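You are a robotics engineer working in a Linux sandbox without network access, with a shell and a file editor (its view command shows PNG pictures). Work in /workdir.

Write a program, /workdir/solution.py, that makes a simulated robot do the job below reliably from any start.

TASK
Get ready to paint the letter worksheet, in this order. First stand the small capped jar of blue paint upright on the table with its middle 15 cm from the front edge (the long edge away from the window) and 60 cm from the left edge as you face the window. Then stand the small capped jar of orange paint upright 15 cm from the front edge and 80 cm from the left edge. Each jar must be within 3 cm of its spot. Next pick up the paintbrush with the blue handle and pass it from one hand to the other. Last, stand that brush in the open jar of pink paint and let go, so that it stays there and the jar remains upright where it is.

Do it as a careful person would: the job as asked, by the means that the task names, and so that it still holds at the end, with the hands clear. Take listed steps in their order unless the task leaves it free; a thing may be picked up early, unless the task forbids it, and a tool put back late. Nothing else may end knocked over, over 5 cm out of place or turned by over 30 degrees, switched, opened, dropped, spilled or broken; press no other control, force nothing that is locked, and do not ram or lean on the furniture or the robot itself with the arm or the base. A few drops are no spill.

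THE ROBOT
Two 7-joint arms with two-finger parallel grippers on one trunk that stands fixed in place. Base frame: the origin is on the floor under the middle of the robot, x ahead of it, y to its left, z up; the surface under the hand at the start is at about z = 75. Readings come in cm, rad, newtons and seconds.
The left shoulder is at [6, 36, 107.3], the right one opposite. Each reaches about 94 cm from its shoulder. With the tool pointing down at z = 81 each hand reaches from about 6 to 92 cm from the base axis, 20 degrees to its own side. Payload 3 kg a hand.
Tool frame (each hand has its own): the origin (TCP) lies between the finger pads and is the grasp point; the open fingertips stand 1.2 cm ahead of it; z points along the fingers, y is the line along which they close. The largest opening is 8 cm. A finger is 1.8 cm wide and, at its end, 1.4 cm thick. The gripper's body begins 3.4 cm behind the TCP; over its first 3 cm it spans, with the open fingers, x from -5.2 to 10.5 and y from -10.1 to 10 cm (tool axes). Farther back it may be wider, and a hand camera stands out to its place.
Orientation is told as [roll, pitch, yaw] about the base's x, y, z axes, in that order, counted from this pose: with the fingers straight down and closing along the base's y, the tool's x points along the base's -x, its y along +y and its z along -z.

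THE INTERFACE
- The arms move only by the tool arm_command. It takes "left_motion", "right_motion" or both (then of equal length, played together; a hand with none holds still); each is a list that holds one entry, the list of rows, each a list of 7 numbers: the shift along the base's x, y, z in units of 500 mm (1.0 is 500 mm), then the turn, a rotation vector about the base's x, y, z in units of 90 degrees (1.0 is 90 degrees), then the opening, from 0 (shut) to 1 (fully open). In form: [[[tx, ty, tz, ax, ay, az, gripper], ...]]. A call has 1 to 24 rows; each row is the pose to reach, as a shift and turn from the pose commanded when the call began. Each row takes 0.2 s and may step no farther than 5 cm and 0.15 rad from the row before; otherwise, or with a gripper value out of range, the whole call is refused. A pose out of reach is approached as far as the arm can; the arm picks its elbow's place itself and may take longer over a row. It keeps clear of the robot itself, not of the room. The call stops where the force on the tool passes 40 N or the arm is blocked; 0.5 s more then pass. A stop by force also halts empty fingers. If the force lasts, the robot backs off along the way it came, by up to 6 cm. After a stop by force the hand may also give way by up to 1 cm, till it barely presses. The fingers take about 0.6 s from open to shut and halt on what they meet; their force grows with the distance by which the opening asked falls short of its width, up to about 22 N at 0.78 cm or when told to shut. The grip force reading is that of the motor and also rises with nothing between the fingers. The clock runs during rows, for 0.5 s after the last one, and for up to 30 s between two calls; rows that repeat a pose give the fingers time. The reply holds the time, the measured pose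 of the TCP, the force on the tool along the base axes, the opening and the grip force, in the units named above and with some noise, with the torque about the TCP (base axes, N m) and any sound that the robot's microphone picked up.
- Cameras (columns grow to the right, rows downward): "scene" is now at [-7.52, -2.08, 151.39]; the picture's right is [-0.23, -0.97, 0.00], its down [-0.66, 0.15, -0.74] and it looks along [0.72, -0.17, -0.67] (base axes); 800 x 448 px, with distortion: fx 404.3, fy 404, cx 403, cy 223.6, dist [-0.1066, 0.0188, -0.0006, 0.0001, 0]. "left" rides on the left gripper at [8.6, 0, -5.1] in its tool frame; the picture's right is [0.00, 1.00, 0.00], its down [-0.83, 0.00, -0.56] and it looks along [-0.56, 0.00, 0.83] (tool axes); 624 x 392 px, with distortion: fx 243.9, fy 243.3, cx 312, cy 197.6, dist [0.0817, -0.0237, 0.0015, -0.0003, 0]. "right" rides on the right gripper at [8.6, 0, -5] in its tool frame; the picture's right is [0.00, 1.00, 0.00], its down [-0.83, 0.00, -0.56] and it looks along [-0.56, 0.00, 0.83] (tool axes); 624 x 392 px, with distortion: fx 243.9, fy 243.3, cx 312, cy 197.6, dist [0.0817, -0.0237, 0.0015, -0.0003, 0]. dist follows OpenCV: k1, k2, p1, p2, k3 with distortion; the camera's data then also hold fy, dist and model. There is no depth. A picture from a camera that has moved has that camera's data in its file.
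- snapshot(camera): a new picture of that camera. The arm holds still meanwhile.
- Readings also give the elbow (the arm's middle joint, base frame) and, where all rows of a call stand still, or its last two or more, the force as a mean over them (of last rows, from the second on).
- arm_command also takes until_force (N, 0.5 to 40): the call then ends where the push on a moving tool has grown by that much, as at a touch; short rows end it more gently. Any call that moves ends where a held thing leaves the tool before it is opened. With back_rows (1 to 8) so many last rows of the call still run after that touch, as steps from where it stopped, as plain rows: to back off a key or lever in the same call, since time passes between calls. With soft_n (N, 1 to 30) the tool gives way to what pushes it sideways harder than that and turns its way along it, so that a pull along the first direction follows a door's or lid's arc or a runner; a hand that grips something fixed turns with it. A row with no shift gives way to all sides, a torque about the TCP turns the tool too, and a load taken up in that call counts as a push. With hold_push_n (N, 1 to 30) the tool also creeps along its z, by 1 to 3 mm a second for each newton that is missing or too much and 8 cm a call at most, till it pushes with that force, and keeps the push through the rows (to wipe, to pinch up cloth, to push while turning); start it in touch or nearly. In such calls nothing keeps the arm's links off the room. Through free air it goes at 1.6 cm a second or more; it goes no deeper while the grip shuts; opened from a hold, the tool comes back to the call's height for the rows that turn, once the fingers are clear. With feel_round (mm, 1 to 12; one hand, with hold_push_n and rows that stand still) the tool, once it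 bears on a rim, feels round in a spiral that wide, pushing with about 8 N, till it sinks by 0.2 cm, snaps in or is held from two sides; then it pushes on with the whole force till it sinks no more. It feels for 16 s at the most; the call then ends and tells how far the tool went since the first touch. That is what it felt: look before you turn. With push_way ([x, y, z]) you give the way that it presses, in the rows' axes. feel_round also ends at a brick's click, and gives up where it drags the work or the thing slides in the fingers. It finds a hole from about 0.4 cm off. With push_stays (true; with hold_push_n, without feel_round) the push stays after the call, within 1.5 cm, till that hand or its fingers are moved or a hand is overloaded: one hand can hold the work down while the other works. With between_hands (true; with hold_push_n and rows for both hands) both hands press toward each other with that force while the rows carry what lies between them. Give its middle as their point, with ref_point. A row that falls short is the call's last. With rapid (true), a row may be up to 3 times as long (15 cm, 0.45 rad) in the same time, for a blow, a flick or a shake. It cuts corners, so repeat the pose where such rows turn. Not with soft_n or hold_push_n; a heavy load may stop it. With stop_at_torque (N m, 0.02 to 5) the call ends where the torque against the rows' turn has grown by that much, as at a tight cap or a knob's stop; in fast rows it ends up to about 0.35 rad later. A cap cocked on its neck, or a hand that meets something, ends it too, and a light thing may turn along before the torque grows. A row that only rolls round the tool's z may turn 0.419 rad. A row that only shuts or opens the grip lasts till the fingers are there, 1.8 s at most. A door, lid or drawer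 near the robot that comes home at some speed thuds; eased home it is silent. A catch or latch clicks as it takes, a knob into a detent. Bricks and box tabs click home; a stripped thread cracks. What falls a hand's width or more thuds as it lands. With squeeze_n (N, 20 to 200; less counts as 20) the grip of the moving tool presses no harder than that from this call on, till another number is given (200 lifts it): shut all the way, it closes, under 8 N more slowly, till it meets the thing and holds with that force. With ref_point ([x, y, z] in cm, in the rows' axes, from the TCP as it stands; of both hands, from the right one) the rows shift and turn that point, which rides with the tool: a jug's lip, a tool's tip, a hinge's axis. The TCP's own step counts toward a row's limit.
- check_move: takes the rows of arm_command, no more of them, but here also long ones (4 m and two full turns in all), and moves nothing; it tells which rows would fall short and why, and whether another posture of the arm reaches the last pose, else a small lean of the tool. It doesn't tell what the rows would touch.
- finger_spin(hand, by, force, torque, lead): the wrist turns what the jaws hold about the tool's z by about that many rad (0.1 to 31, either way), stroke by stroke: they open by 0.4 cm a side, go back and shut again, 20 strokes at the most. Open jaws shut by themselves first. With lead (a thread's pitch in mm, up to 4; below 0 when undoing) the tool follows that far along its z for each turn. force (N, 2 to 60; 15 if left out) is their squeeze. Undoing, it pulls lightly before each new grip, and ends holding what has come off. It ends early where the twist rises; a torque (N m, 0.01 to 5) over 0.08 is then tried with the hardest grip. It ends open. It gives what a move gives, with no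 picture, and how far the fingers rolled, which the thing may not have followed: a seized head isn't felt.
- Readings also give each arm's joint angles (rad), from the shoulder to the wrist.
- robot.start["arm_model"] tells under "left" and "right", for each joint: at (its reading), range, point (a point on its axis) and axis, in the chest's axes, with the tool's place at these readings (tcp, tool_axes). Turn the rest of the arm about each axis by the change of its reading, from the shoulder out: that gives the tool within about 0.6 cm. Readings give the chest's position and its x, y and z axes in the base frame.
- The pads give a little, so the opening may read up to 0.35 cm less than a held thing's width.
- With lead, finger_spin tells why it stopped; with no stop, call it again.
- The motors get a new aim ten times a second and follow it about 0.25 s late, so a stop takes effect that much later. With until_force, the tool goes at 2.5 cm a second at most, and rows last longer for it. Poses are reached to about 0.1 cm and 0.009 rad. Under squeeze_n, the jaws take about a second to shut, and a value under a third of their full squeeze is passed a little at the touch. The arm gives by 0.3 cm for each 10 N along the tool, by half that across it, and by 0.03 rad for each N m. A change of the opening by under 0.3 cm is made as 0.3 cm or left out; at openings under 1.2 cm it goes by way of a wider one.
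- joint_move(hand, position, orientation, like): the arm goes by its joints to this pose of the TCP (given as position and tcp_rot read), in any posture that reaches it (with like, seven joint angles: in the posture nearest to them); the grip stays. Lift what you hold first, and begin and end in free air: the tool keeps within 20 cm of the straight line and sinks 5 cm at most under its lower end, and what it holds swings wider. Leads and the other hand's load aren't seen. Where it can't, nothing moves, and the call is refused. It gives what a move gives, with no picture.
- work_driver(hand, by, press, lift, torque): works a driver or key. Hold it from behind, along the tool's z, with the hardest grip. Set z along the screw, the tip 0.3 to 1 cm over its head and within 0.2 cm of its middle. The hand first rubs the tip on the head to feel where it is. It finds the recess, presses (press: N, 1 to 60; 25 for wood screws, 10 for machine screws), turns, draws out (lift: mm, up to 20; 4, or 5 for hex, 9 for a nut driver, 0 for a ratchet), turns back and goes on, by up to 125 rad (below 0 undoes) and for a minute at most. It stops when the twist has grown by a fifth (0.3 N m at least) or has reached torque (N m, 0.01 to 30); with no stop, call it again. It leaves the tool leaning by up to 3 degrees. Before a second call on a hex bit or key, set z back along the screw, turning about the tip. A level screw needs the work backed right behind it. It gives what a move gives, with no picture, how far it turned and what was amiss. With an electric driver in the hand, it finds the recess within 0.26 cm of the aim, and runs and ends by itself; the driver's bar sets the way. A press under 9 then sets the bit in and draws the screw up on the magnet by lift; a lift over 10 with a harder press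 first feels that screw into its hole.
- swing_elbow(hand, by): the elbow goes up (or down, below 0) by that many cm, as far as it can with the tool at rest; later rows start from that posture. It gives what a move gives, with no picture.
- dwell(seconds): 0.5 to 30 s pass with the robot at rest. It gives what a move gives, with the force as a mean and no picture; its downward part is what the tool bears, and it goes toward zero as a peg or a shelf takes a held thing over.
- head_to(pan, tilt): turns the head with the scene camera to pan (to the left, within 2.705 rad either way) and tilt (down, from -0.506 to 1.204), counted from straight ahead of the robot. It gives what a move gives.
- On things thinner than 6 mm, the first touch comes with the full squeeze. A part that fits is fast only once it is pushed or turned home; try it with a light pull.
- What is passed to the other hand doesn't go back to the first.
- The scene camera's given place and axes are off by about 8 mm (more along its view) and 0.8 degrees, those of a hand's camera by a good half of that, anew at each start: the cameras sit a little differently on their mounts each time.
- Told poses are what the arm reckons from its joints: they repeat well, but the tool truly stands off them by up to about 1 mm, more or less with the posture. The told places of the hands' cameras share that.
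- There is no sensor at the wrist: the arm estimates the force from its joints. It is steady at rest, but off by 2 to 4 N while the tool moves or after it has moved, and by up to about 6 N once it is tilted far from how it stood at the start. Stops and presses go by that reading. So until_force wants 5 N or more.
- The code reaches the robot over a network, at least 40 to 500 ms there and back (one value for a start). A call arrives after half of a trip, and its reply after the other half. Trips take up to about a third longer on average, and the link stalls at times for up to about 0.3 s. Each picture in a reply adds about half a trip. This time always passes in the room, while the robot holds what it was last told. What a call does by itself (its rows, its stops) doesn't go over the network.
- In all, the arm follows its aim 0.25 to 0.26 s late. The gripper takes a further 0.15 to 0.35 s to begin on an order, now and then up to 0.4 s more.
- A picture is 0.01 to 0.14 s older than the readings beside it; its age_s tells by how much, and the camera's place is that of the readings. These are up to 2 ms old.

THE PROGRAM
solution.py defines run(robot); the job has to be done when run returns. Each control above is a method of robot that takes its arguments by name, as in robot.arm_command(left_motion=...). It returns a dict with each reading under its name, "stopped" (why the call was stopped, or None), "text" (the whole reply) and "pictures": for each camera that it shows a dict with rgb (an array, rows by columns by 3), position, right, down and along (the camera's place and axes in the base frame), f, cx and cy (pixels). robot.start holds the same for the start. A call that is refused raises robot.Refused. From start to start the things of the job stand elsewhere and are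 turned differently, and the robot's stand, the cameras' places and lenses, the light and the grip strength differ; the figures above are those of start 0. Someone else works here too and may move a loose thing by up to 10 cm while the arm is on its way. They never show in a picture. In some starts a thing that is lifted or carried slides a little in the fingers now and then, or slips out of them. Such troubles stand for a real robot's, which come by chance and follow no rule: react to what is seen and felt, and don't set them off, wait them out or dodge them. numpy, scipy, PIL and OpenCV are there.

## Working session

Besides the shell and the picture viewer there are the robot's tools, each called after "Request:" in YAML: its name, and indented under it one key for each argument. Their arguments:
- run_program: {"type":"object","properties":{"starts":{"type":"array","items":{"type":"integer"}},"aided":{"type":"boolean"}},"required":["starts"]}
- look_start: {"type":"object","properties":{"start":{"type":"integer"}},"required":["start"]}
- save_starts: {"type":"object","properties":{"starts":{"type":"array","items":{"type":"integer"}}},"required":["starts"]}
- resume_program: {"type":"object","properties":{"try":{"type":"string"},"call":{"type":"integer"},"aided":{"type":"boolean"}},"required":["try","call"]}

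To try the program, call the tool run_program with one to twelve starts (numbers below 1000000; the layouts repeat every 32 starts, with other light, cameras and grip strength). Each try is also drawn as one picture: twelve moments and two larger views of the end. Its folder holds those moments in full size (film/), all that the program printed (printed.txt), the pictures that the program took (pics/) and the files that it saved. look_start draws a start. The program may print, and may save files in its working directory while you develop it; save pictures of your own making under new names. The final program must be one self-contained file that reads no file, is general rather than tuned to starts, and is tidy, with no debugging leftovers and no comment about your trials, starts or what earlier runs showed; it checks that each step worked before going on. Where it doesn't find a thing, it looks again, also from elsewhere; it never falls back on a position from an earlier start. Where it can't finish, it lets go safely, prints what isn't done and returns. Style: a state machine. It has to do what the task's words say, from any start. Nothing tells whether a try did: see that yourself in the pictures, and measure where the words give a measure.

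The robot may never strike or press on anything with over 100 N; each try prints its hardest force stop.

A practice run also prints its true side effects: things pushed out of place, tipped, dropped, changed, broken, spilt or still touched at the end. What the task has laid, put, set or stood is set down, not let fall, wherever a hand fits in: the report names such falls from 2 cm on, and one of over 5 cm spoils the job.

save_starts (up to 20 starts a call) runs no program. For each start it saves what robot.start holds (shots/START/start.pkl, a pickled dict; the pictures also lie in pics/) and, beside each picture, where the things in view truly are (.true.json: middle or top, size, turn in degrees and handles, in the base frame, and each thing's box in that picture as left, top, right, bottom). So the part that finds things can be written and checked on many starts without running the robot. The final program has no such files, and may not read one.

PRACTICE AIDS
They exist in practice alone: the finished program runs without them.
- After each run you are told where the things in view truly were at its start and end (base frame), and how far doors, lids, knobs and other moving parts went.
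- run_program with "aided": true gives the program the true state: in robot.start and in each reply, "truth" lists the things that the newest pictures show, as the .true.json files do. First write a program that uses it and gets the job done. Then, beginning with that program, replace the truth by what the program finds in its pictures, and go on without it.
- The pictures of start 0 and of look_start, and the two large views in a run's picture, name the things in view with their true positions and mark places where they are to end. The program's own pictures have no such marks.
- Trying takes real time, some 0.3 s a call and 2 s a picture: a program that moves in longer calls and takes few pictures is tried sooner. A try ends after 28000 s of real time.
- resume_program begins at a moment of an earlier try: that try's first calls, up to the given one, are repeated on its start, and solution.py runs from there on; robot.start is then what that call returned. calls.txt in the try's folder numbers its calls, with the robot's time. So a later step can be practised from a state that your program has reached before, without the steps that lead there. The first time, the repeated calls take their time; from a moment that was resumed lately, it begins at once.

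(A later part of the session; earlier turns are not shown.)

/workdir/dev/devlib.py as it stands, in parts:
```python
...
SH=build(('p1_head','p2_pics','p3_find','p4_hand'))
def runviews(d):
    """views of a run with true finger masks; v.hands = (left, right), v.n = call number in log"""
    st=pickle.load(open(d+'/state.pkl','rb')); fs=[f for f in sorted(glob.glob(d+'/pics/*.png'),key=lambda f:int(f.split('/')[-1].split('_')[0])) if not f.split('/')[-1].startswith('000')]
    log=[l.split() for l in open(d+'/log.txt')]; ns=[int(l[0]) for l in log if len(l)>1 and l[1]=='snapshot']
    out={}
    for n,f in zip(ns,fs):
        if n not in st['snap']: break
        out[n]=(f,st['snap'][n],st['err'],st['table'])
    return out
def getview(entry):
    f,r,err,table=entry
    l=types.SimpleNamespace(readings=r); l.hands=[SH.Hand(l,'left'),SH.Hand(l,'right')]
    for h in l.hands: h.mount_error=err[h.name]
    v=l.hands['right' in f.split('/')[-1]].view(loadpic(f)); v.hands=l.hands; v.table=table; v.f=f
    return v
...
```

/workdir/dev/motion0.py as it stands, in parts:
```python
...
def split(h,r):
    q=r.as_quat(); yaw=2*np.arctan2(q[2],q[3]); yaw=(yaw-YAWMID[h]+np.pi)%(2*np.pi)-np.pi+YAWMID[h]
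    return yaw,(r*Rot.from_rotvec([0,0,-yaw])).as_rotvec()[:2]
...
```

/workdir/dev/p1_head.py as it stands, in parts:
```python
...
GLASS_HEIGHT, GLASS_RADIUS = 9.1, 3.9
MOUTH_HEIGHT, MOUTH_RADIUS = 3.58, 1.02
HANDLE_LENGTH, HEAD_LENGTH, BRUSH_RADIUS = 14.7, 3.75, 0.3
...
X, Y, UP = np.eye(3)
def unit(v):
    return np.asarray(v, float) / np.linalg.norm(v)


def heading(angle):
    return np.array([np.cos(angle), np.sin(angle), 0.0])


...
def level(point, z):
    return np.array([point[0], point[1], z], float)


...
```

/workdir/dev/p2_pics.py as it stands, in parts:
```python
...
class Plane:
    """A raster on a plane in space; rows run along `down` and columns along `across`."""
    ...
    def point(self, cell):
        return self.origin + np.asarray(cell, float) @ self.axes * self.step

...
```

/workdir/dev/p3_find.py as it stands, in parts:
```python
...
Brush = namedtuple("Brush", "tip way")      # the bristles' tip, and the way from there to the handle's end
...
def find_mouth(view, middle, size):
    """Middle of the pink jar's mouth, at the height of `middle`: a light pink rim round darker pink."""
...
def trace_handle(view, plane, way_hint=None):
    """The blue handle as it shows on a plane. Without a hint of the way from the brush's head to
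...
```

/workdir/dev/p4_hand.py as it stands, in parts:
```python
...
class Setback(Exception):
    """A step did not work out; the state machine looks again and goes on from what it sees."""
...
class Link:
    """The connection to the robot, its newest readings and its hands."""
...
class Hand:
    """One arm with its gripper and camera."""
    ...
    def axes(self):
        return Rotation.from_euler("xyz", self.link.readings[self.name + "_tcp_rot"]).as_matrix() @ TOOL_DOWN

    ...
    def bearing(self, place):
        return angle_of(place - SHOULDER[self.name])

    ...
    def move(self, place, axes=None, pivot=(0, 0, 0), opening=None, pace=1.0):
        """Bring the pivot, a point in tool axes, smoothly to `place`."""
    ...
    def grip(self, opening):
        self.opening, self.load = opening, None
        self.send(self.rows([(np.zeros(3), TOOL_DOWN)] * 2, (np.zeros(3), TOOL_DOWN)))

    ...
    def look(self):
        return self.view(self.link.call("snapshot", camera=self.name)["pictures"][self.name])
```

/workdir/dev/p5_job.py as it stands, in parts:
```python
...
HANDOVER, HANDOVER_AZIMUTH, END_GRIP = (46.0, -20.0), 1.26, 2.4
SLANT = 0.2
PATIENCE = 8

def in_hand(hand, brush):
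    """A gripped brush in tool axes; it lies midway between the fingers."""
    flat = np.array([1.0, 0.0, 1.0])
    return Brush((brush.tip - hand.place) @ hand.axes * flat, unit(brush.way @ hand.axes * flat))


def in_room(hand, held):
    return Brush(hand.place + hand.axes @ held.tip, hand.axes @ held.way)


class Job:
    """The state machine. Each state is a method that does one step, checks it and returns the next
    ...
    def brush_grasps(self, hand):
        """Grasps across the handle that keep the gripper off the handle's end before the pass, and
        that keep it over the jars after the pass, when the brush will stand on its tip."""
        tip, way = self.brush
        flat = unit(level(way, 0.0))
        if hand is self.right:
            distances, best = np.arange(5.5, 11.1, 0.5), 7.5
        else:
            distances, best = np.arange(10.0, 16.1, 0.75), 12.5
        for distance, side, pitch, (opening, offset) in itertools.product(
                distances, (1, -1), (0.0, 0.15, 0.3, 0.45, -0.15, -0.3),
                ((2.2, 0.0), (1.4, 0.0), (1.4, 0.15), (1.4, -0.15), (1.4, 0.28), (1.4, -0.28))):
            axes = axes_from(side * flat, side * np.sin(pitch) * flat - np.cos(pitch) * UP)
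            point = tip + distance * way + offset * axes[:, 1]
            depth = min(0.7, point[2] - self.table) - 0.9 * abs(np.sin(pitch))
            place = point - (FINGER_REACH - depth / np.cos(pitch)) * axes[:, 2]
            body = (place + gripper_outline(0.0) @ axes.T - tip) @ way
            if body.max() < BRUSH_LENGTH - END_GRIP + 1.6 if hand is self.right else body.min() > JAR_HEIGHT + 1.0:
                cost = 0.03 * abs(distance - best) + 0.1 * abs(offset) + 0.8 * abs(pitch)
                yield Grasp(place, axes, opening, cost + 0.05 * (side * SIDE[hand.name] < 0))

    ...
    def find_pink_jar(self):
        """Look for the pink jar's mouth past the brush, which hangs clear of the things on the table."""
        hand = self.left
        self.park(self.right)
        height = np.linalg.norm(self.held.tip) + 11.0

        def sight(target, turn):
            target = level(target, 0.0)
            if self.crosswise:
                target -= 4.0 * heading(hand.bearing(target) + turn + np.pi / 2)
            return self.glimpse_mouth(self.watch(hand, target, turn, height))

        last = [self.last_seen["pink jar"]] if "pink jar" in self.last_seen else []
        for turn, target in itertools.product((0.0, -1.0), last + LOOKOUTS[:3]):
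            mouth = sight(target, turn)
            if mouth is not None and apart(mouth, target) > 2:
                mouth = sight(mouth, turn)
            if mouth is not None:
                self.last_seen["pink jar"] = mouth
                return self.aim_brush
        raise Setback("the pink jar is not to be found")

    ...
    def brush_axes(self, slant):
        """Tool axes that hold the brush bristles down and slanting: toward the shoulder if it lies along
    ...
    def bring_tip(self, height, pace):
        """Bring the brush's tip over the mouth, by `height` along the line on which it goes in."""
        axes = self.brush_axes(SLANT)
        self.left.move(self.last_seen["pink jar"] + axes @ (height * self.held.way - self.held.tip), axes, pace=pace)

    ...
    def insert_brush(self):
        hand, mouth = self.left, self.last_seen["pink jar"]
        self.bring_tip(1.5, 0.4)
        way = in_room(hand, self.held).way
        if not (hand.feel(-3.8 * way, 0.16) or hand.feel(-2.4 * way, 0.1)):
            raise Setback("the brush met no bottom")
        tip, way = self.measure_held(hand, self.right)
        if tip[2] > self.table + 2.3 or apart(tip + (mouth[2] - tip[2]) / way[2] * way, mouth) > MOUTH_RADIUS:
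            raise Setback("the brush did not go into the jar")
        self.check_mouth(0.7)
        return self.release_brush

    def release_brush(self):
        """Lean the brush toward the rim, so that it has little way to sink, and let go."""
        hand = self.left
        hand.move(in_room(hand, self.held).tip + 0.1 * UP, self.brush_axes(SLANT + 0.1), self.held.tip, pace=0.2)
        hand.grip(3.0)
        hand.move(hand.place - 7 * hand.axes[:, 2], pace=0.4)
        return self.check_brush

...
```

View /tmp/z.png

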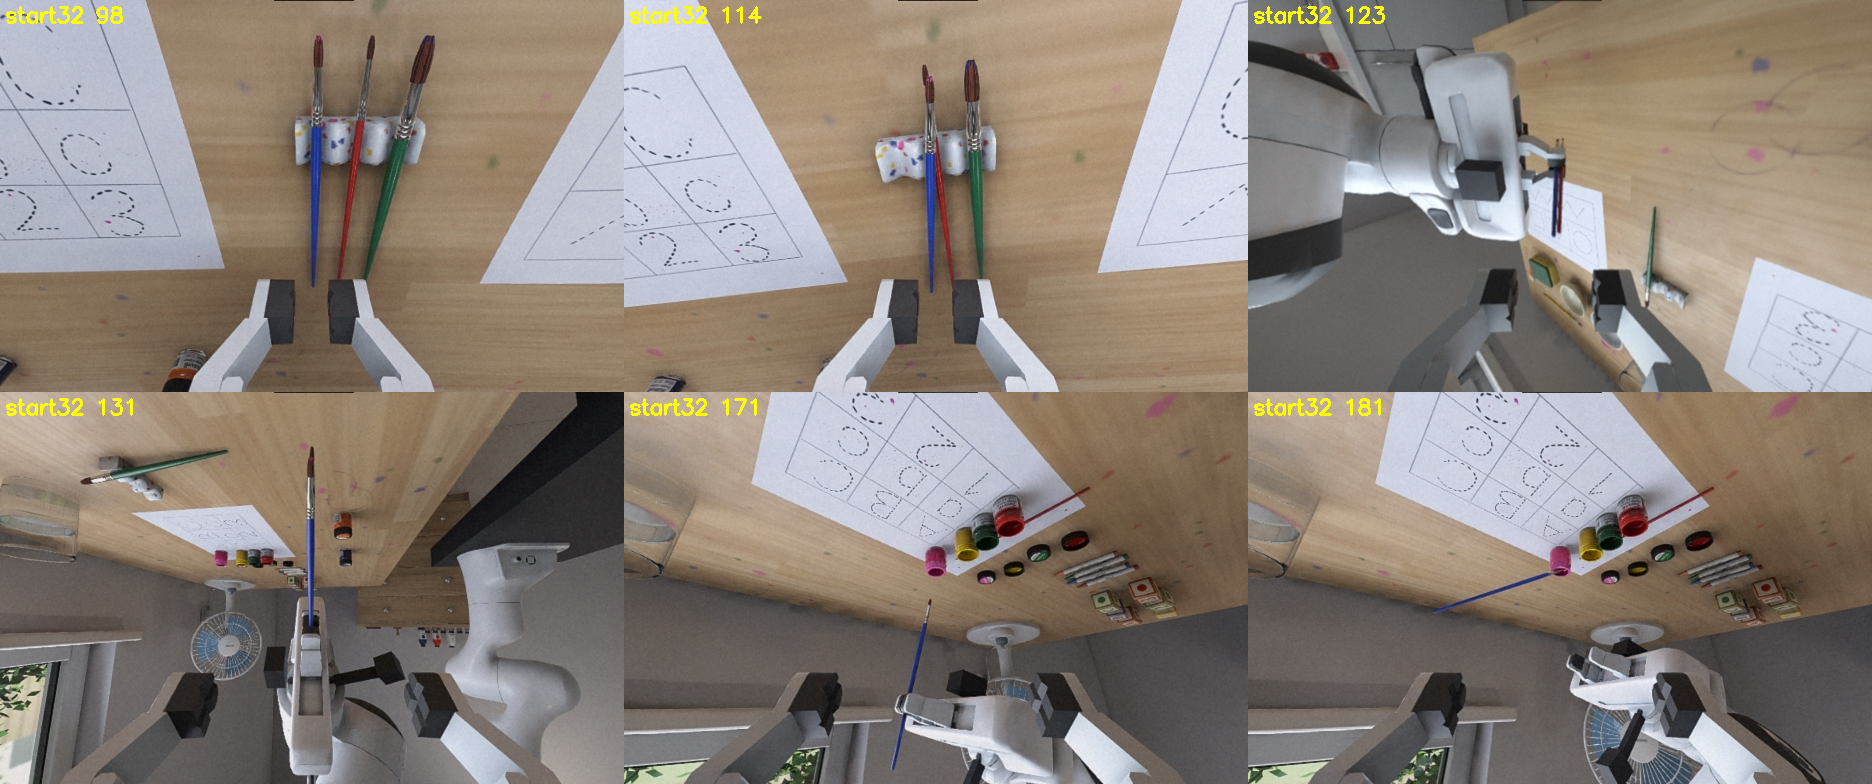

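```bash
cd /workdir/dev; grep -v snapshot ../runs/017_start32/log.txt | awk '$1==173{f=1} f&&n++<13' | sed 's/ q \[.*\] \(None\|stopped\)/ \1/' | cut -c1-170; echo;  grep -v snapshot ../runs/017_start36/log.txt | awk '/>> insert_brush/{c++} c==2&&n++<13' | sed 's/ q \[.*\] \(None\|stopped\)/ \1/' | cut -c1-170; echo; grep -v snapshot ../runs/017_start35/log.txt | awk '/>> insert_brush/{c++} c==1&&n++<13' | sed 's/ q \[.*\] \(None\|stopped\)/ \1/' | cut -c1-170; sed -n 175,183p ../runs/017_start32/calls.txt | cut -c1-150
```

```text
173 left t 421.2 [76.73 15.76 93.  ] gap 0.31 F [-0.3, -1.9, 1.2] None []
174 left t 426.7 [76.51 16.55 89.28] gap 0.31 F [0.2, -0.9, 1.9] None []
175 left t 430.1 [76.49 16.69 88.35] gap 0.31 F [1.0, 0.0, 1.7] stopped in row 14 (left hand): the force on the tool changed by as much as was asked; the commanded pose n
>> measure_held
Brush(tip=array([-12.93,  -0.  ,   1.5 ]), way=array([ 1.  , -0.  , -0.07]))
>> check_mouth
>> release_brush
178 left t 432.2 [76.79 15.45 88.13] gap 0.31 F [-0.1, 0.2, 0.9] None []
179 left t 433.6 [76.79 15.46 88.12] gap 3.02 F [-0.1, 0.2, 1.1] None []
180 left t 435.4 [75.36 21.93 90.7 ] gap 3.02 F [0.8, -2.6, 0.1] None []
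>> check_brush
>> check_all
182 left t 437.1 [75.36 21.91 98.97] gap 3.02 F [0.9, -0.4, 1.2] None []

>> insert_brush
254 left t 648.0 [75.34 13.08 91.82] gap 0.35 F [-3.2, 0.0, -1.1] None []
255 left t 653.6 [75.19 13.85 88.11] gap 0.35 F [-4.4, -0.2, -2.5] None []
256 left t 657.7 [75.22 14.11 87.03] gap 0.35 F [-4.4, -0.9, -2.9] stopped in row 17 (left hand): the force on the tool changed by as much as was asked; the commanded pos
>> measure_held
Brush(tip=array([-10.98,  -0.  ,  -4.23]), way=array([0.89, 0.  , 0.46]))
>> check_mouth
>> release_brush
259 left t 660.3 [75.38 13.3  86.98] gap 0.35 F [-4.5, -0.7, -1.2] None []
260 left t 661.9 [75.38 13.31 86.98] gap 3.04 F [-4.5, -0.6, -1.2] None []
261 left t 663.9 [74.23 20.09 85.76] gap 3.04 F [-4.6, 0.4, -1.8] None []
>> check_brush
>> check_all

>> insert_brush
160 left t 418.8 [79.45 11.64 94.46] gap 0.24 F [-0.8, 3.6, 0.7] None []
161 left t 424.2 [79.35 12.43 90.82] gap 0.24 F [-0.7, 2.2, -0.2] None []
162 left t 427.9 [79.31 12.6  89.73] gap 0.24 F [-0.5, 3.0, 0.9] stopped in row 15 (left hand): the force on the tool changed by as much as was asked; the commanded pose 
>> measure_held
Brush(tip=array([-14.27,   0.  ,   1.07]), way=array([ 1., -0.,  0.]))
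>> check_mouth
>> release_brush
165 left t 430.1 [79.48 11.33 89.63] gap 0.24 F [-1.4, 3.7, -0.3] None []
166 left t 431.3 [79.47 11.32 89.65] gap 3.04 F [-1.3, 3.7, 0.0] None []
167 left t 433.1 [78.31 17.96 91.65] gap 3.04 F [-1.8, 2.2, 2.1] None []
>> check_brush
>> check_all
175 430.1 s arm_command
176 430.2 s snapshot
177 430.4 s snapshot
178 432.2 s arm_command
179 433.6 s arm_command
180 435.4 s arm_command
181 435.4 s snapshot
182 437.1 s arm_command
183 441.6 s arm_command
```

```bash
cd /workdir/dev; cat > x_rel.py <<'E'

def run(robot):
    job = Job.__new__(Job); job.link = Link(robot); job.left, job.right = job.link.hands
    hand = job.left; hand.opening = 0.0; hand.load = "brush"
    job.held = Brush(np.array([-12.93, 0, 1.5]), unit([1, 0, -0.07])); job.last_seen = {"pink jar": np.array([75.9, 18.05, 78.55])}
    job.right.look()
    hand.move(in_room(hand, job.held).tip + 0.1 * UP, job.brush_axes(SLANT + 0.1), job.held.tip, pace=0.2)
    job.right.look()
    hand.grip(3.0)
    job.right.look()
    robot.dwell(seconds=1.0)
    job.right.look()
    hand.move(hand.place - 7 * hand.axes[:, 2], pace=0.4)
    job.right.look()
    robot.dwell(seconds=5.0)
    job.right.look()
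E
cat p1_head.py p2_pics.py p3_find.py p4_hand.py p5_job.py x_rel.py > ../solution.py
cat > sh3.py <<'E'
import sys,glob,cv2,numpy as np
rows=[]
for d in sys.argv[1:]:
    fs=sorted(glob.glob(f'/workdir/runs/{d}/pics/*right.png'),key=lambda f:int(f.split('/')[-1].split('_')[0]))[-6:]
    rows.append(np.hstack([cv2.resize(cv2.imread(f)[130:330,200:350],None,fx=2,fy=2,interpolation=cv2.INTER_CUBIC)[::-1,::-1] for f in fs]))
cv2.imwrite('/tmp/z.png',np.vstack(rows))
E
```

```text
(no output)
```

Request:
resume_program:
  try: "017_start32"
  call: 177

```text
start 32: the program ran to its end; ended at 443 s after 11 calls; force stops 0; side effects: fine brush was pushed out of place; fine brush was dropped, not set down; picture: runs/018_start32/film.png
truly, at the start (base frame, cm): 
truly, at the end (base frame, cm):
```

```bash
cd /workdir/dev; ls ../runs/018_start32/pics | tail -8; python3 sh3.py 018_start32
```

```text
219_right.json
219_right.png
221_right.json
221_right.png
223_right.json
223_right.png
225_right.json
225_right.png
```

View /tmp/z.png

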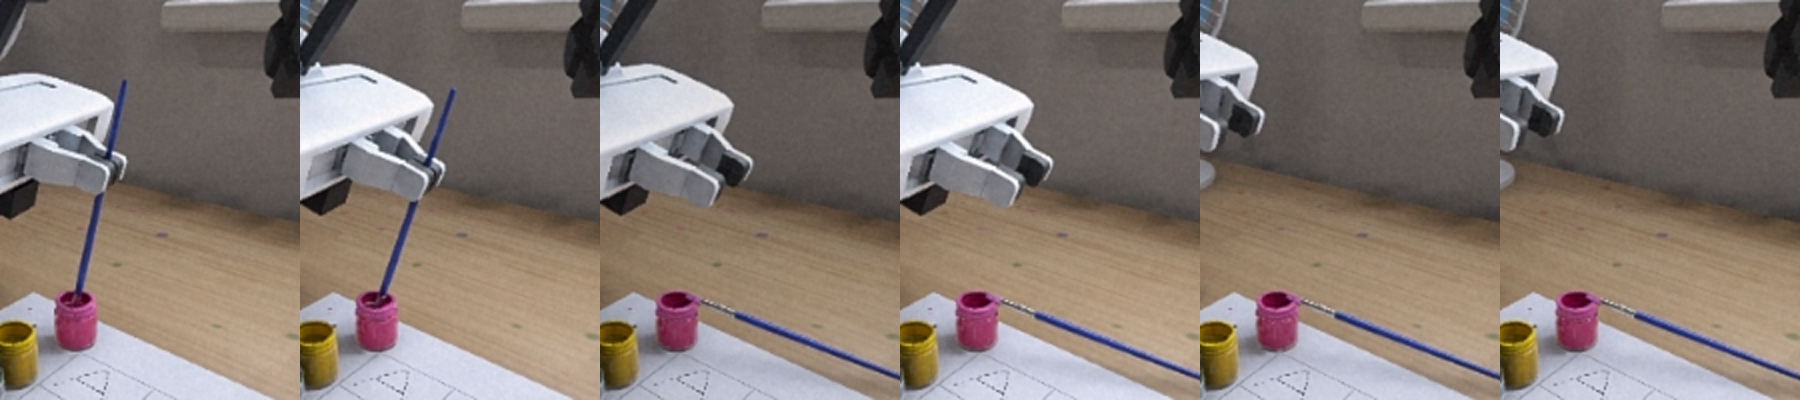

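```bash
cd /workdir/dev; cat > t12.py <<'E'
from devlib import *
out=[]
for d in sorted(glob.glob('../runs/01[0146]_start*')):
    if not glob.glob(d+'/state.pkl'): continue
    R=runviews(d); state=None; m=None; outer=None; last=None; ins=None
    for l in open(d+'/log.txt'):
        w=l.split()
        if w[0]=='>>':
            state=w[1]
            if state not in('measure_held','check_mouth'): outer=state
        elif len(w)>1 and w[1]=='snapshot' and int(w[0]) in R:
            n=int(w[0]); left='left' in R[n][0].split('/')[-1]; last=n
            if state=='check_mouth' and left and outer=='aim_brush':
                vl=getview(R[n]); mm=SH.find_mouth(vl,SH.level(vl.place,vl.table+SH.MOUTH_HEIGHT),(72,72)); m=m if mm is None else mm
            if state=='check_brush' and m is not None:
                v=getview(R[n]); a=SH.heading(v.hands[0].bearing(m)+np.pi); facing=SH.Plane(m+7*SH.UP,(26,30),0.07,SH.UP,a); h=SH.trace_handle(v,facing,SH.UP)
                way=SH.unit(h.end-h.neck); at=lambda z:(h.neck+(z-h.neck[2])/way[2]*way-m)@a
                mr=SH.find_mouth(v,m,(8,8)); 
                out.append((np.arctan2(way@a,way[2]),at(m[2]),at(v.table+.35),(h.end-SH.BRUSH_LENGTH*way)[2]-v.table,(h.end-SH.BRUSH_LENGTH*way-m)@a,np.nan if mr is None else (mr-m)@a,ins))
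        elif l.startswith('Brush(tip') and outer=='insert_brush' and m is not None:
            b=eval(l.replace('array','np.array'),{'np':np,'Brush':SH.Brush}); v=getview(R[last]); H=v.hands[0]
            tip=H.place+H.axes@b.tip; way=H.axes@b.way; ins=(tip+(m[2]-tip[2])/way[2]*way-m)@SH.heading(H.bearing(m)+np.pi)
print('angle, at mouth, at floor, tip z, tip lat, right-left mouth, inserted'); print(len(out)); print(np.nanpercentile(np.array(out),[0,10,25,50,75,90,100],axis=0).T)
E
python3 t12.py
```

```text
angle, at mouth, at floor, tip z, tip lat, right-left mouth, inserted
35
[[ 0.57  0.58  0.58  0.59  0.62  0.65  0.66]
 [ 0.61  0.76  0.83  0.93  1.02  1.07  1.21]
 [-1.7  -1.56 -1.41 -1.31 -1.1  -1.04 -0.89]
 [ 0.53  0.54  0.56  0.62  0.81  0.97  1.04]
 [-1.33 -1.21 -1.16 -1.05 -0.94 -0.9  -0.75]
 [-0.34 -0.21 -0.13  0.02  0.11  0.19  0.4 ]
 [-0.24 -0.21 -0.15 -0.13 -0.1  -0.08 -0.  ]]
```

```bash
cd /workdir/dev; cat > ed.py <<'E'
def edit(f,*pairs):
    s=open(f).read()
    for a,b in pairs:
        assert s.count(a)==1,(f,a,s.count(a))
        s=s.replace(a,b)
    open(f,'w').write(s)
E
python3 - <<'E'
from ed import edit
edit('p1_head.py',('MOUTH_HEIGHT, MOUTH_RADIUS = 3.58, 1.02','MOUTH_HEIGHT, MOUTH_RADIUS, JAR_FLOOR = 3.58, 1.02, 0.35'))
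edit('p5_job.py',
('SLANT = 0.2\n','ENTRY_SLANT, RESTING_SLANT = 0.2, 0.5    # of the brush in the jar\n'),
('axes = self.brush_axes(SLANT)','axes = self.brush_axes(ENTRY_SLANT)'),
('''            raise Setback("the brush did not go into the jar")
''','''            raise Setback("the brush did not go into the jar")
        self.held = in_hand(hand, Brush(tip + (self.table + JAR_FLOOR - tip[2]) / way[2] * way, way))
'''),
('''        """Lean the brush toward the rim, so that it has little way to sink, and let go."""
        hand = self.left
        hand.move(in_room(hand, self.held).tip + 0.1 * UP, self.brush_axes(SLANT + 0.1), self.held.tip, pace=0.2)
''','''        """Lean the brush nearly as it will rest, and let go. Left to topple, it may lever itself out."""
        hand, axes = self.left, self.brush_axes(RESTING_SLANT)
        way = axes @ self.held.way
        at_rim = self.last_seen["pink jar"] + (MOUTH_RADIUS - 0.35) * unit(level(way, 0.0))
        hand.move(at_rim - (MOUTH_HEIGHT - JAR_FLOOR - 0.1) / way[2] * way, axes, self.held.tip, pace=0.2)
'''),
('depth = min(0.7, point[2] - self.table)','depth = min(0.5, point[2] - self.table)'))
E
cat > x_rel.py <<'E'

def run(robot):
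    job = Job.__new__(Job); job.link = Link(robot); job.left, job.right = job.link.hands; job.table = MOUTH[2] - MOUTH_HEIGHT
    hand = job.left; hand.opening = 0.0; hand.load = "brush"
    job.held = HELD; job.last_seen = {"pink jar": MOUTH}
    tip, way = in_room(hand, job.held)
    job.held = in_hand(hand, Brush(tip + (job.table + JAR_FLOOR - tip[2]) / way[2] * way, way))
    a = unit(level(way, 0)); job.last_seen["pink jar"] = MOUTH + ERR[0] * a + ERR[1] * np.cross(UP, a)
    job.right.look(); job.right.look()
    g = Hand.grip
    def grip(self, o):
        job.right.look(); g(self, o); job.right.look()
    Hand.grip = grip
    job.release_brush()
    job.right.look()
    robot.dwell(seconds=5.0)
    job.right.look()
E
cat > rel.sh <<'E'
cd /workdir/dev; cat p1_head.py p2_pics.py p3_find.py p4_hand.py p5_job.py x_rel.py > ../solution.py
case $1 in
32) echo "HELD=Brush(np.array([-12.93, 0, 1.5]), unit([1, 0, -0.07])); MOUTH=np.array([75.9, 18.05, 78.55])" >> ../solution.py;;
41) echo "HELD=Brush(np.array([0.0, 0, 16.1]), unit([0, 0, -1])); MOUTH=np.array([73.93, 13.62, 78.53])" >> ../solution.py;;
esac
echo "ERR=($2,$3)" >> ../solution.py
E
sh rel.sh 32 0 0; grep -A8 ">> insert_brush" ../runs/014_start41/log.txt | cut -c1-100; grep -A3 ">> check_mouth" ../runs/014_start41/log.txt | tail -4 | cut -c1-100
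```

```text
>> insert_brush
97 left t 245.7 [70.56 14.69 96.02] gap 0.34 F [-0.8, 1.3, 0.9] q [ 0.7   0.46 -0.41  1.84  0.26  0.
98 left t 251.1 [71.24 14.49 92.27] gap 0.34 F [-0.9, 0.6, 1.0] q [ 0.69  0.54 -0.4   1.82  0.32  0.
99 left t 254.6 [71.54 14.42 91.27] gap 0.34 F [-0.9, 1.0, 0.8] q [ 0.68  0.56 -0.39  1.81  0.33  0.
>> measure_held
100 snapshot {'camera': 'right'}
Brush(tip=array([-0.12, -0.  , 16.26]), way=array([-0.,  0., -1.]))
>> check_mouth
101 snapshot {'camera': 'left'}
>> check_mouth
101 snapshot {'camera': 'left'}
>> release_brush
102 left t 257.0 [70.03 15.   90.92] gap 0.34 F [0.1, 0.6, 0.5] q [ 0.68  0.5  -0.36  1.95  0.38  0.
```

Request:
resume_program:
  try: "017_start32"
  call: 177

```text
start 32: the program ran to its end; ended at 444 s after 10 calls; force stops 0; side effects: fine brush was pushed out of place; fine brush was dropped, not set down; picture: runs/019_start32/film.png
truly, at the start (base frame, cm): 
truly, at the end (base frame, cm):
```

```bash
sh /workdir/dev/rel.sh 32 0.35 0
```

```text
(no output)
```

Request:
resume_program:
  try: "017_start32"
  call: 177

```text
start 32: the program ran to its end; ended at 444 s after 10 calls; force stops 0; side effects: fine brush was pushed out of place; fine brush was dropped, not set down; picture: runs/020_start32/film.png
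truly, at the start (base frame, cm): 
truly, at the end (base frame, cm):
```

```bash
sh /workdir/dev/rel.sh 32 -0.35 0
```

```text
(no output)
```

Request:
resume_program:
  try: "017_start32"
  call: 177

```text
start 32: the program ran to its end; ended at 444 s after 10 calls; force stops 0; side effects: fine brush was pushed out of place; fine brush was dropped, not set down; picture: runs/021_start32/film.png
truly, at the start (base frame, cm): 
truly, at the end (base frame, cm):
```

```bash
cd /workdir/dev; ls ../runs | tail -3; python3 sh3.py $(ls ../runs | tail -3)
```

```text
019_start32
020_start32
021_start32
```

View /tmp/z.png

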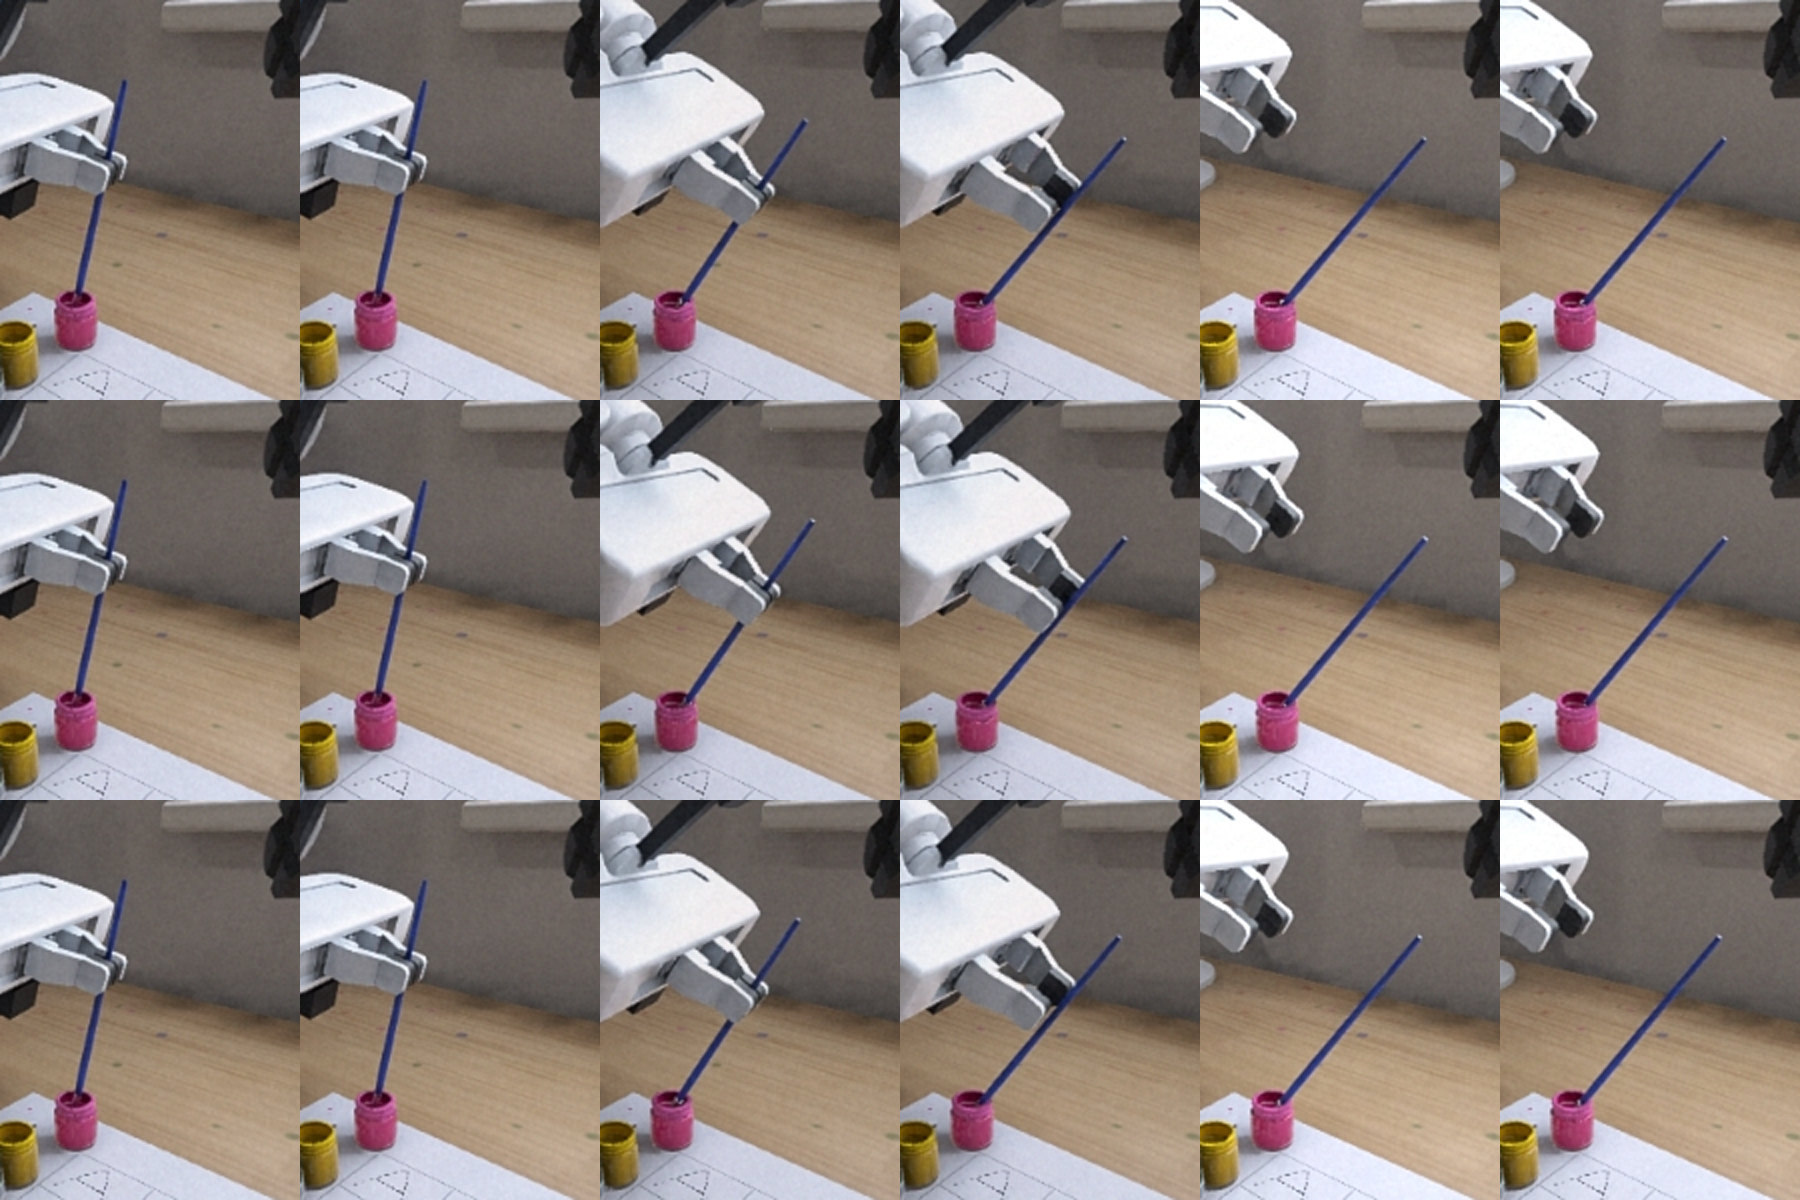

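```bash
sh /workdir/dev/rel.sh 41 0.45 0.3
```

```text
(no output)
```

Request:
resume_program:
  try: "014_start41"
  call: 101

```text
start 41: the program ran to its end; ended at 269 s after 10 calls; force stops 0; side effects: none; picture: runs/022_start41/film.png
truly, at the start (base frame, cm): 
truly, at the end (base frame, cm):
```

```bash
sh /workdir/dev/rel.sh 41 -0.45 -0.3
```

```text
(no output)
```

Request:
resume_program:
  try: "014_start41"
  call: 101

```text
start 41: the program ran to its end; ended at 269 s after 10 calls; force stops 0; side effects: none; picture: runs/023_start41/film.png
truly, at the start (base frame, cm): 
truly, at the end (base frame, cm):
```

```bash
cd /workdir/dev; sed -i 's/\[130:330,200:350\]/[130:330,270:420]/' sh3.py; python3 sh3.py $(ls ../runs | tail -2)
```

```text
(no output)
```

View /tmp/z.png

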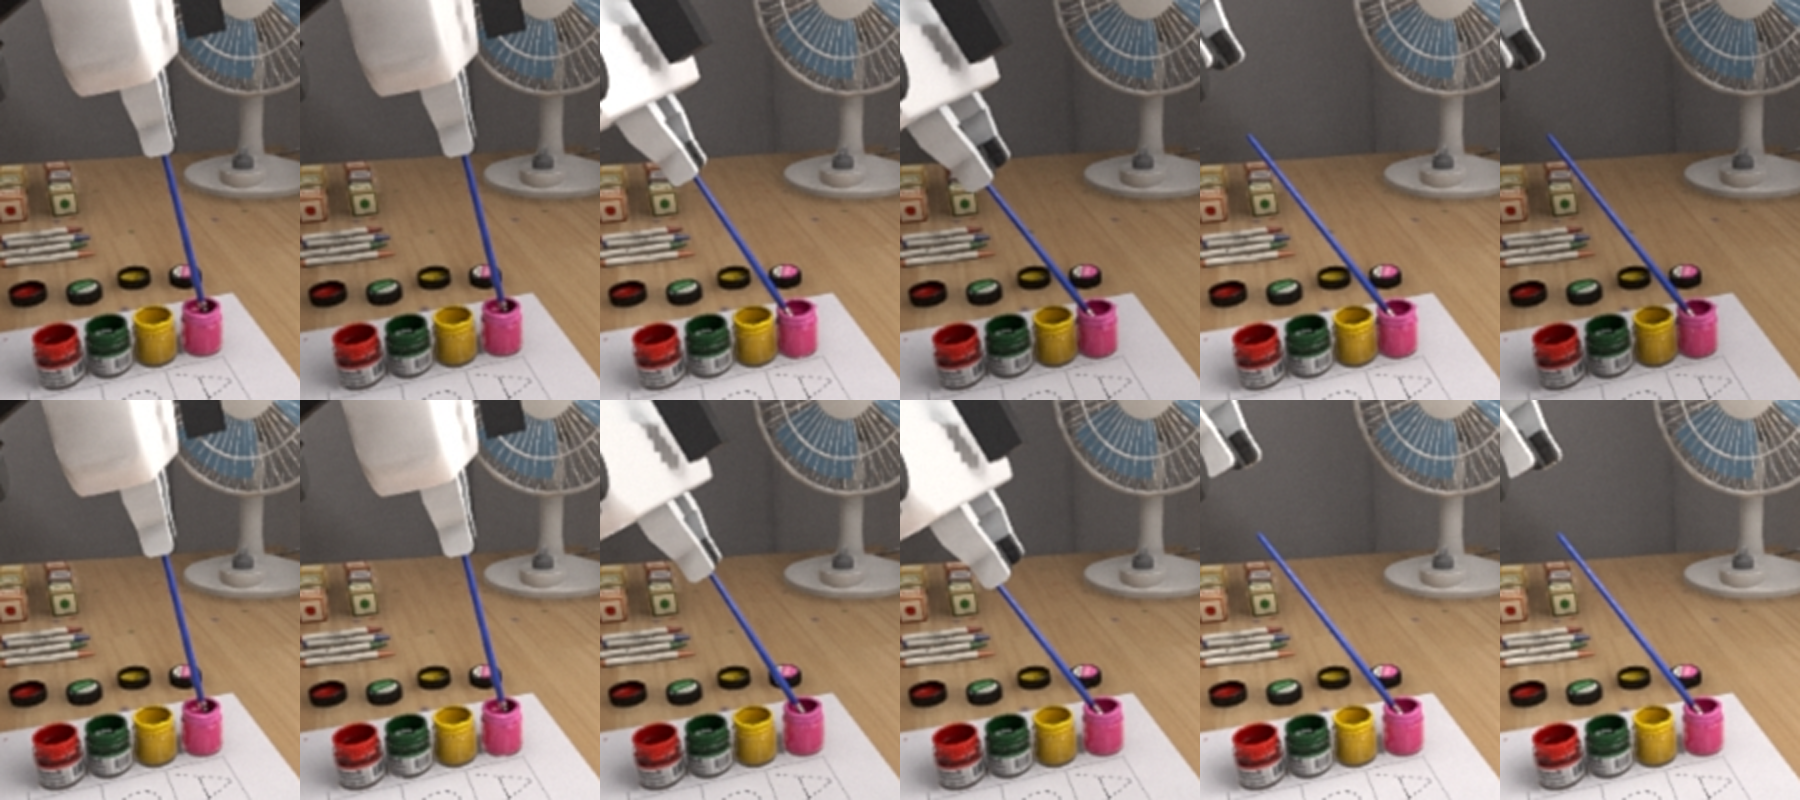

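```bash
cd /workdir/dev; cat > sq <<'E'
#!/bin/sh
grep "snapshot\|>>\|!!\|^Brush\|room" /workdir/runs/$1/log.txt | sed -e "s/ snapshot {'camera': '\(.\).*/\1/" | awk -v p="$2" '$0~p{f=1} f' | grep -v ">> \(recover\|choose_grasp\|measure_held\|check_mouth\)" | tr '\n' ' ' | sed -e 's/array//g' -e 's/  */ /g' | cut -c1-$3
E
chmod +x sq; ./sq 017_start33 release_brush 900; ./sq 017_start38 find_brush 3200
```

```text
>> release_brush !! release_brush the left hand lost the brush >> find_brush 122l 124l 126l 128l 130l 132l 134l 136l 139l 141l 143l 145l 147l 150l 152l 154l 156l 158l Brush(tip=([81.63, 14.67, 75.34]), way=([-0.54, 0.05, 0.84])) >> pick_brush [74.96 15.32 86.09] -0.1 [0. 0.] 2.2 0.01 room 9.0 162l !! pick_brush the brush is no longer where it was >> find_brush 164l 166l 168l 170l 172l 174l Brush(tip=([80.26, 17.94, 75.26]), way=([0.68, 0.74, 0. ])) >> pick_brush !! choose_grasp no grasp is in the left hand's reach !! pick_brush no grasp is in the left hand's reach >> find_brush 176l 178l 180l Brush(tip=([80.17, 17.91, 75.26]), way=([0.68, 0.74, 0. ])) >> pick_brush !! choose_grasp no grasp is in the left hand's reach !! pick_brush no grasp is in the left hand's reach >> find_brush 183l 185l 187l Brush(tip=([80.19, 17.91, 75.26]), way=([0.68, 0.74, 0. ])) >> pick_brush !! choose_grasp no 
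>> find_brush 65r 67r 69r Brush(tip=([ 50.83, -12.74, 75.2 ]), way=([ 0.01, -1. , 0. ])) >> pick_brush [ 50.88 -20.24 76.1 ] -1.56 [0. 0.] 2.2 0.0 room 0.77 73r !! pick_brush the right hand met something on the way down >> find_brush 78r 80r 82r Brush(tip=([ 50.81, -12.74, 75.2 ]), way=([ 0.01, -1. , 0. ])) >> pick_brush [ 50.86 -19.74 76.1 ] 1.58 [0. 0.] 2.2 0.06 room 0.77 85r !! pick_brush the right hand lost the brush >> find_brush 93r 95r 97r Brush(tip=([ 50.74, -12.77, 75.2 ]), way=([ 0.02, -1. , 0. ])) >> pick_brush [ 50.86 -19.77 76.1 ] 1.59 [0. 0.] 2.2 0.06 room 0.78 100r !! pick_brush the right hand met something on the way down >> find_brush 105r 107r 109r Brush(tip=([ 50.75, -12.76, 75.2 ]), way=([ 0.02, -1. , 0. ])) >> pick_brush [ 50.91 -22.76 76.1 ] -1.55 [0. 0.] 2.2 0.08 room 0.84 113r !! pick_brush the right hand met something on the way down >> find_brush 118r 120r 122r Brush(tip=([ 50.74, -12.75, 75.2 ]), way=([ 0.02, -1. , 0. ])) >> pick_brush [ 50.83 -18.25 76.1 ] -1.55 [0. 0.] 2.2 0.06 room 0.83 126r !! pick_brush the right hand met something on the way down >> find_brush 131r 133r 135r Brush(tip=([ 50.74, -12.75, 75.2 ]), way=([ 0.02, -1. , 0. ])) >> pick_brush [ 50.83 -18.25 76.1 ] 1.59 [0. 0.] 2.2 0.11 room 0.83 138r !! pick_brush the right hand met something on the way down >> find_brush 143r 145r 147r Brush(tip=([ 50.74, -12.76, 75.2 ]), way=([ 0.02, -1. , 0. ])) >> pick_brush [ 50.92 -23.75 76.1 ] -1.55 [0. 0.] 2.2 0.1 room 0.84 151r !! pick_brush the right hand met something on the way down >> find_brush 156r 158r 160r Brush(tip=([ 50.75, -12.74, 75.2 ]), way=([ 0.02, -1. , 0. ])) >> pick_brush [ 50.88 -20.74 76.1 ] -1.55 [0. 0.] 2.2 0.02 room 0.78 164r !! pick_brush the right hand met something on the way down >> find_brush 170r 172r 174r Brush(tip=([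 50.75, -12.77, 75.2 ]), way=([ 0.02, -1. , 0. ])) >> pick_brush [ 50.9 -22.2 76.38] 1.59 [-0.45 -0.01] 2.2 0.49 room 0.84 177r >> pass_brush 187l Brush(tip=([-9.05, -0. , -3.14]), way=([0.89, 0. , 0.45])) 189l Brush(tip=([-9.07, 0. , -3.19]), way=([ 0.89, -0. , 0.45])) 195r Brush(tip=([-0.03, 0. , 15.69]), way=([ 0.01, -0. , -1. ])) >> find_pink_jar 198l >> aim_brush 201r Brush(tip=([-0.01, -0. , 15.9 ]), way=([ 0.01, -0. , -1. ])) 202l >> insert_brush 206r Brush(tip=([-0.04, 0. , 15.9 ]), way=([ 0.01, 0. , -1. ])) 207l >> release_brush !! release_brush the left hand lost the brush >> find_brush 212l 214l 216l 218l 220l 222l 224l 226l 228l 230l 232l 234l Brush(tip=([87.95, 23.1 , 75.2 ]), way=([0.82, 0.57, 0. ])) >> pick_brush !! choose_grasp no grasp is in the left hand's reach !! pick_brush no grasp is in the left hand's reach >> find_brush 236l 238l 240l Brush(tip=([87.95, 23.12, 75.2 ]), way=([0.83, 0.56, 0. ])) >> pick_brush !! choose_grasp no grasp is in the left hand's reach !! pick_brush no grasp is in the left hand's reach >> find_brush 243l 245l 247l Brush(tip=([87.99, 23.14, 75.2 ]), way=([0.83, 0.56, 0. ])) >> pick_brush !! choose_grasp no grasp is in the left hand's reach !! pick_brush no grasp is in the left hand's reach >> find_brush 250l 252l 254l Brush(tip=([87.96, 23.15, 75.2 ]), way=([0.83, 0.56, 0. ])) >> pick_brush !! choose_grasp no grasp is in 
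```

```bash
cd /workdir/dev; grep -v snapshot ../runs/017_start38/log.txt | grep -B3 "^!! pick_brush the right hand met" | grep right\ t | sed 's/ q \[.*\] \(None\|stopped in row [0-9]*\).*/ \1/' | cut -c1-130 | head -16; grep -A1 "^>> survey" ../runs/017_start38/log.txt | head -1; grep "{'blue'" ../runs/017_start38/log.txt | cut -c1-60; grep -o "way=array.*\]$" ../runs/017_start38/log.txt | head -1;  python3 - <<'E'
import glob,re,numpy as np
o=[]
for d in sorted(glob.glob('/workdir/runs/01[0-7]*/log.txt')):
    t=open(d).read(); m=re.search(r"^([0-9.]+) \{'blue'",t,re.M)
    tz=[float(x.split()[2]) for x in re.findall(r"right t [0-9.]+ \[([^\]]*)\] gap [12]\.[234].*stopped in row",t)]
    if m: o.append((round(float(m.group(1)),2),tz[:1]))
print(sorted(o))
E
```

```text
72 right t 195.0 [ 50.87 -20.28  83.08] gap 2.18 F [0.4, -0.3, 0.5] None
74 right t 199.7 [ 51.   -20.24  77.39] gap 2.18 F [0.7, -0.9, 0.5] None
75 right t 203.8 [ 51.04 -20.27  76.33] gap 2.18 F [0.3, -1.0, 1.6] stopped in row 18
99 right t 264.1 [ 50.86 -19.73  83.13] gap 2.24 F [1.2, -0.2, 0.4] None
101 right t 268.9 [ 50.86 -19.76  77.39] gap 2.24 F [1.4, -0.5, 0.0] None
102 right t 273.0 [ 50.9  -19.8   76.32] gap 2.24 F [0.4, -0.8, 0.3] stopped in row 17
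112 right t 306.1 [ 50.91 -22.75  83.13] gap 2.17 F [0.4, 0.1, 0.7] None
114 right t 310.9 [ 51.   -22.77  77.37] gap 2.17 F [0.3, 0.1, 0.4] None
115 right t 314.9 [ 51.07 -22.74  76.35] gap 2.18 F [0.7, -0.7, 0.8] stopped in row 17
125 right t 345.3 [ 50.76 -18.28  83.12] gap 2.22 F [1.2, -1.3, 1.1] None
127 right t 350.2 [ 50.96 -18.2   77.34] gap 2.22 F [0.9, -0.7, 0.9] None
128 right t 354.2 [ 51.03 -18.22  76.37] gap 2.22 F [0.9, -0.5, 1.0] stopped in row 17
137 right t 377.6 [ 50.84 -18.25  83.07] gap 2.2 F [1.9, 0.9, 0.8] None
139 right t 382.3 [ 50.84 -18.22  77.45] gap 2.2 F [0.4, 0.3, 1.5] None
140 right t 386.7 [ 50.89 -18.23  76.32] gap 2.2 F [0.3, 0.2, 0.8] stopped in row 19
150 right t 419.9 [ 50.93 -23.76  83.12] gap 2.2 F [0.9, -0.6, 1.0] None
>> survey
74.90483417835429 {'blue': array([49.08, 11.77, 74.9 ]), 'or
way=array([ 0.01, -1.  ,  0.  ])) [-0.11  0.38 -0.27  0.    0.    0.  ] [-0.38 -0.16 -0.21 -0.   -0.   -0.  ]
[(74.9, [76.3]), (74.91, []), (74.92, [76.21]), (74.93, [76.21]), (74.94, []), (74.94, [76.22]), (74.94, [76.26]), (74.95, []), (74.95, [76.23]), (74.95, [76.24]), (74.95, [76.28]), (74.96, []), (74.96, []), (74.96, [76.22]), (74.96, [76.22]), (74.96, [76.22]), (74.96, [76.24]), (74.96, [76.26]), (74.97, []), (74.97, [76.23]), (74.97, [76.24]), (74.97, [76.26]), (74.98, []), (74.98, []), (74.98, []), (74.98, []), (74.98, [76.19]), (74.98, [76.21]), (74.98, [76.35]), (75.0, []), (75.0, []), (75.0, []), (75.0, [76.21]), (75.0, [76.29]), (75.0, [76.53]), (75.01, []), (75.01, [76.23]), (75.01, [76.24]), (75.01, [76.24]), (75.01, [76.25]), (75.01, [76.25]), (75.01, [76.27]), (75.01, [76.52]), (75.02, []), (75.02, []), (75.03, []), (75.03, [76.26]), (75.03, [76.35]), (75.04, []), (75.04, [76.23]), (75.05, []), (75.06, [76.24]), (75.06, [76.26]),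 (75.07, []), (75.07, []), (75.07, [76.27]), (75.07, [76.28]), (75.08, [76.25]), (75.08, [76.25]), (75.08, [76.37]), (75.09, [76.22]), (75.1, []), (75.1, []), (75.1, [76.33])]
```

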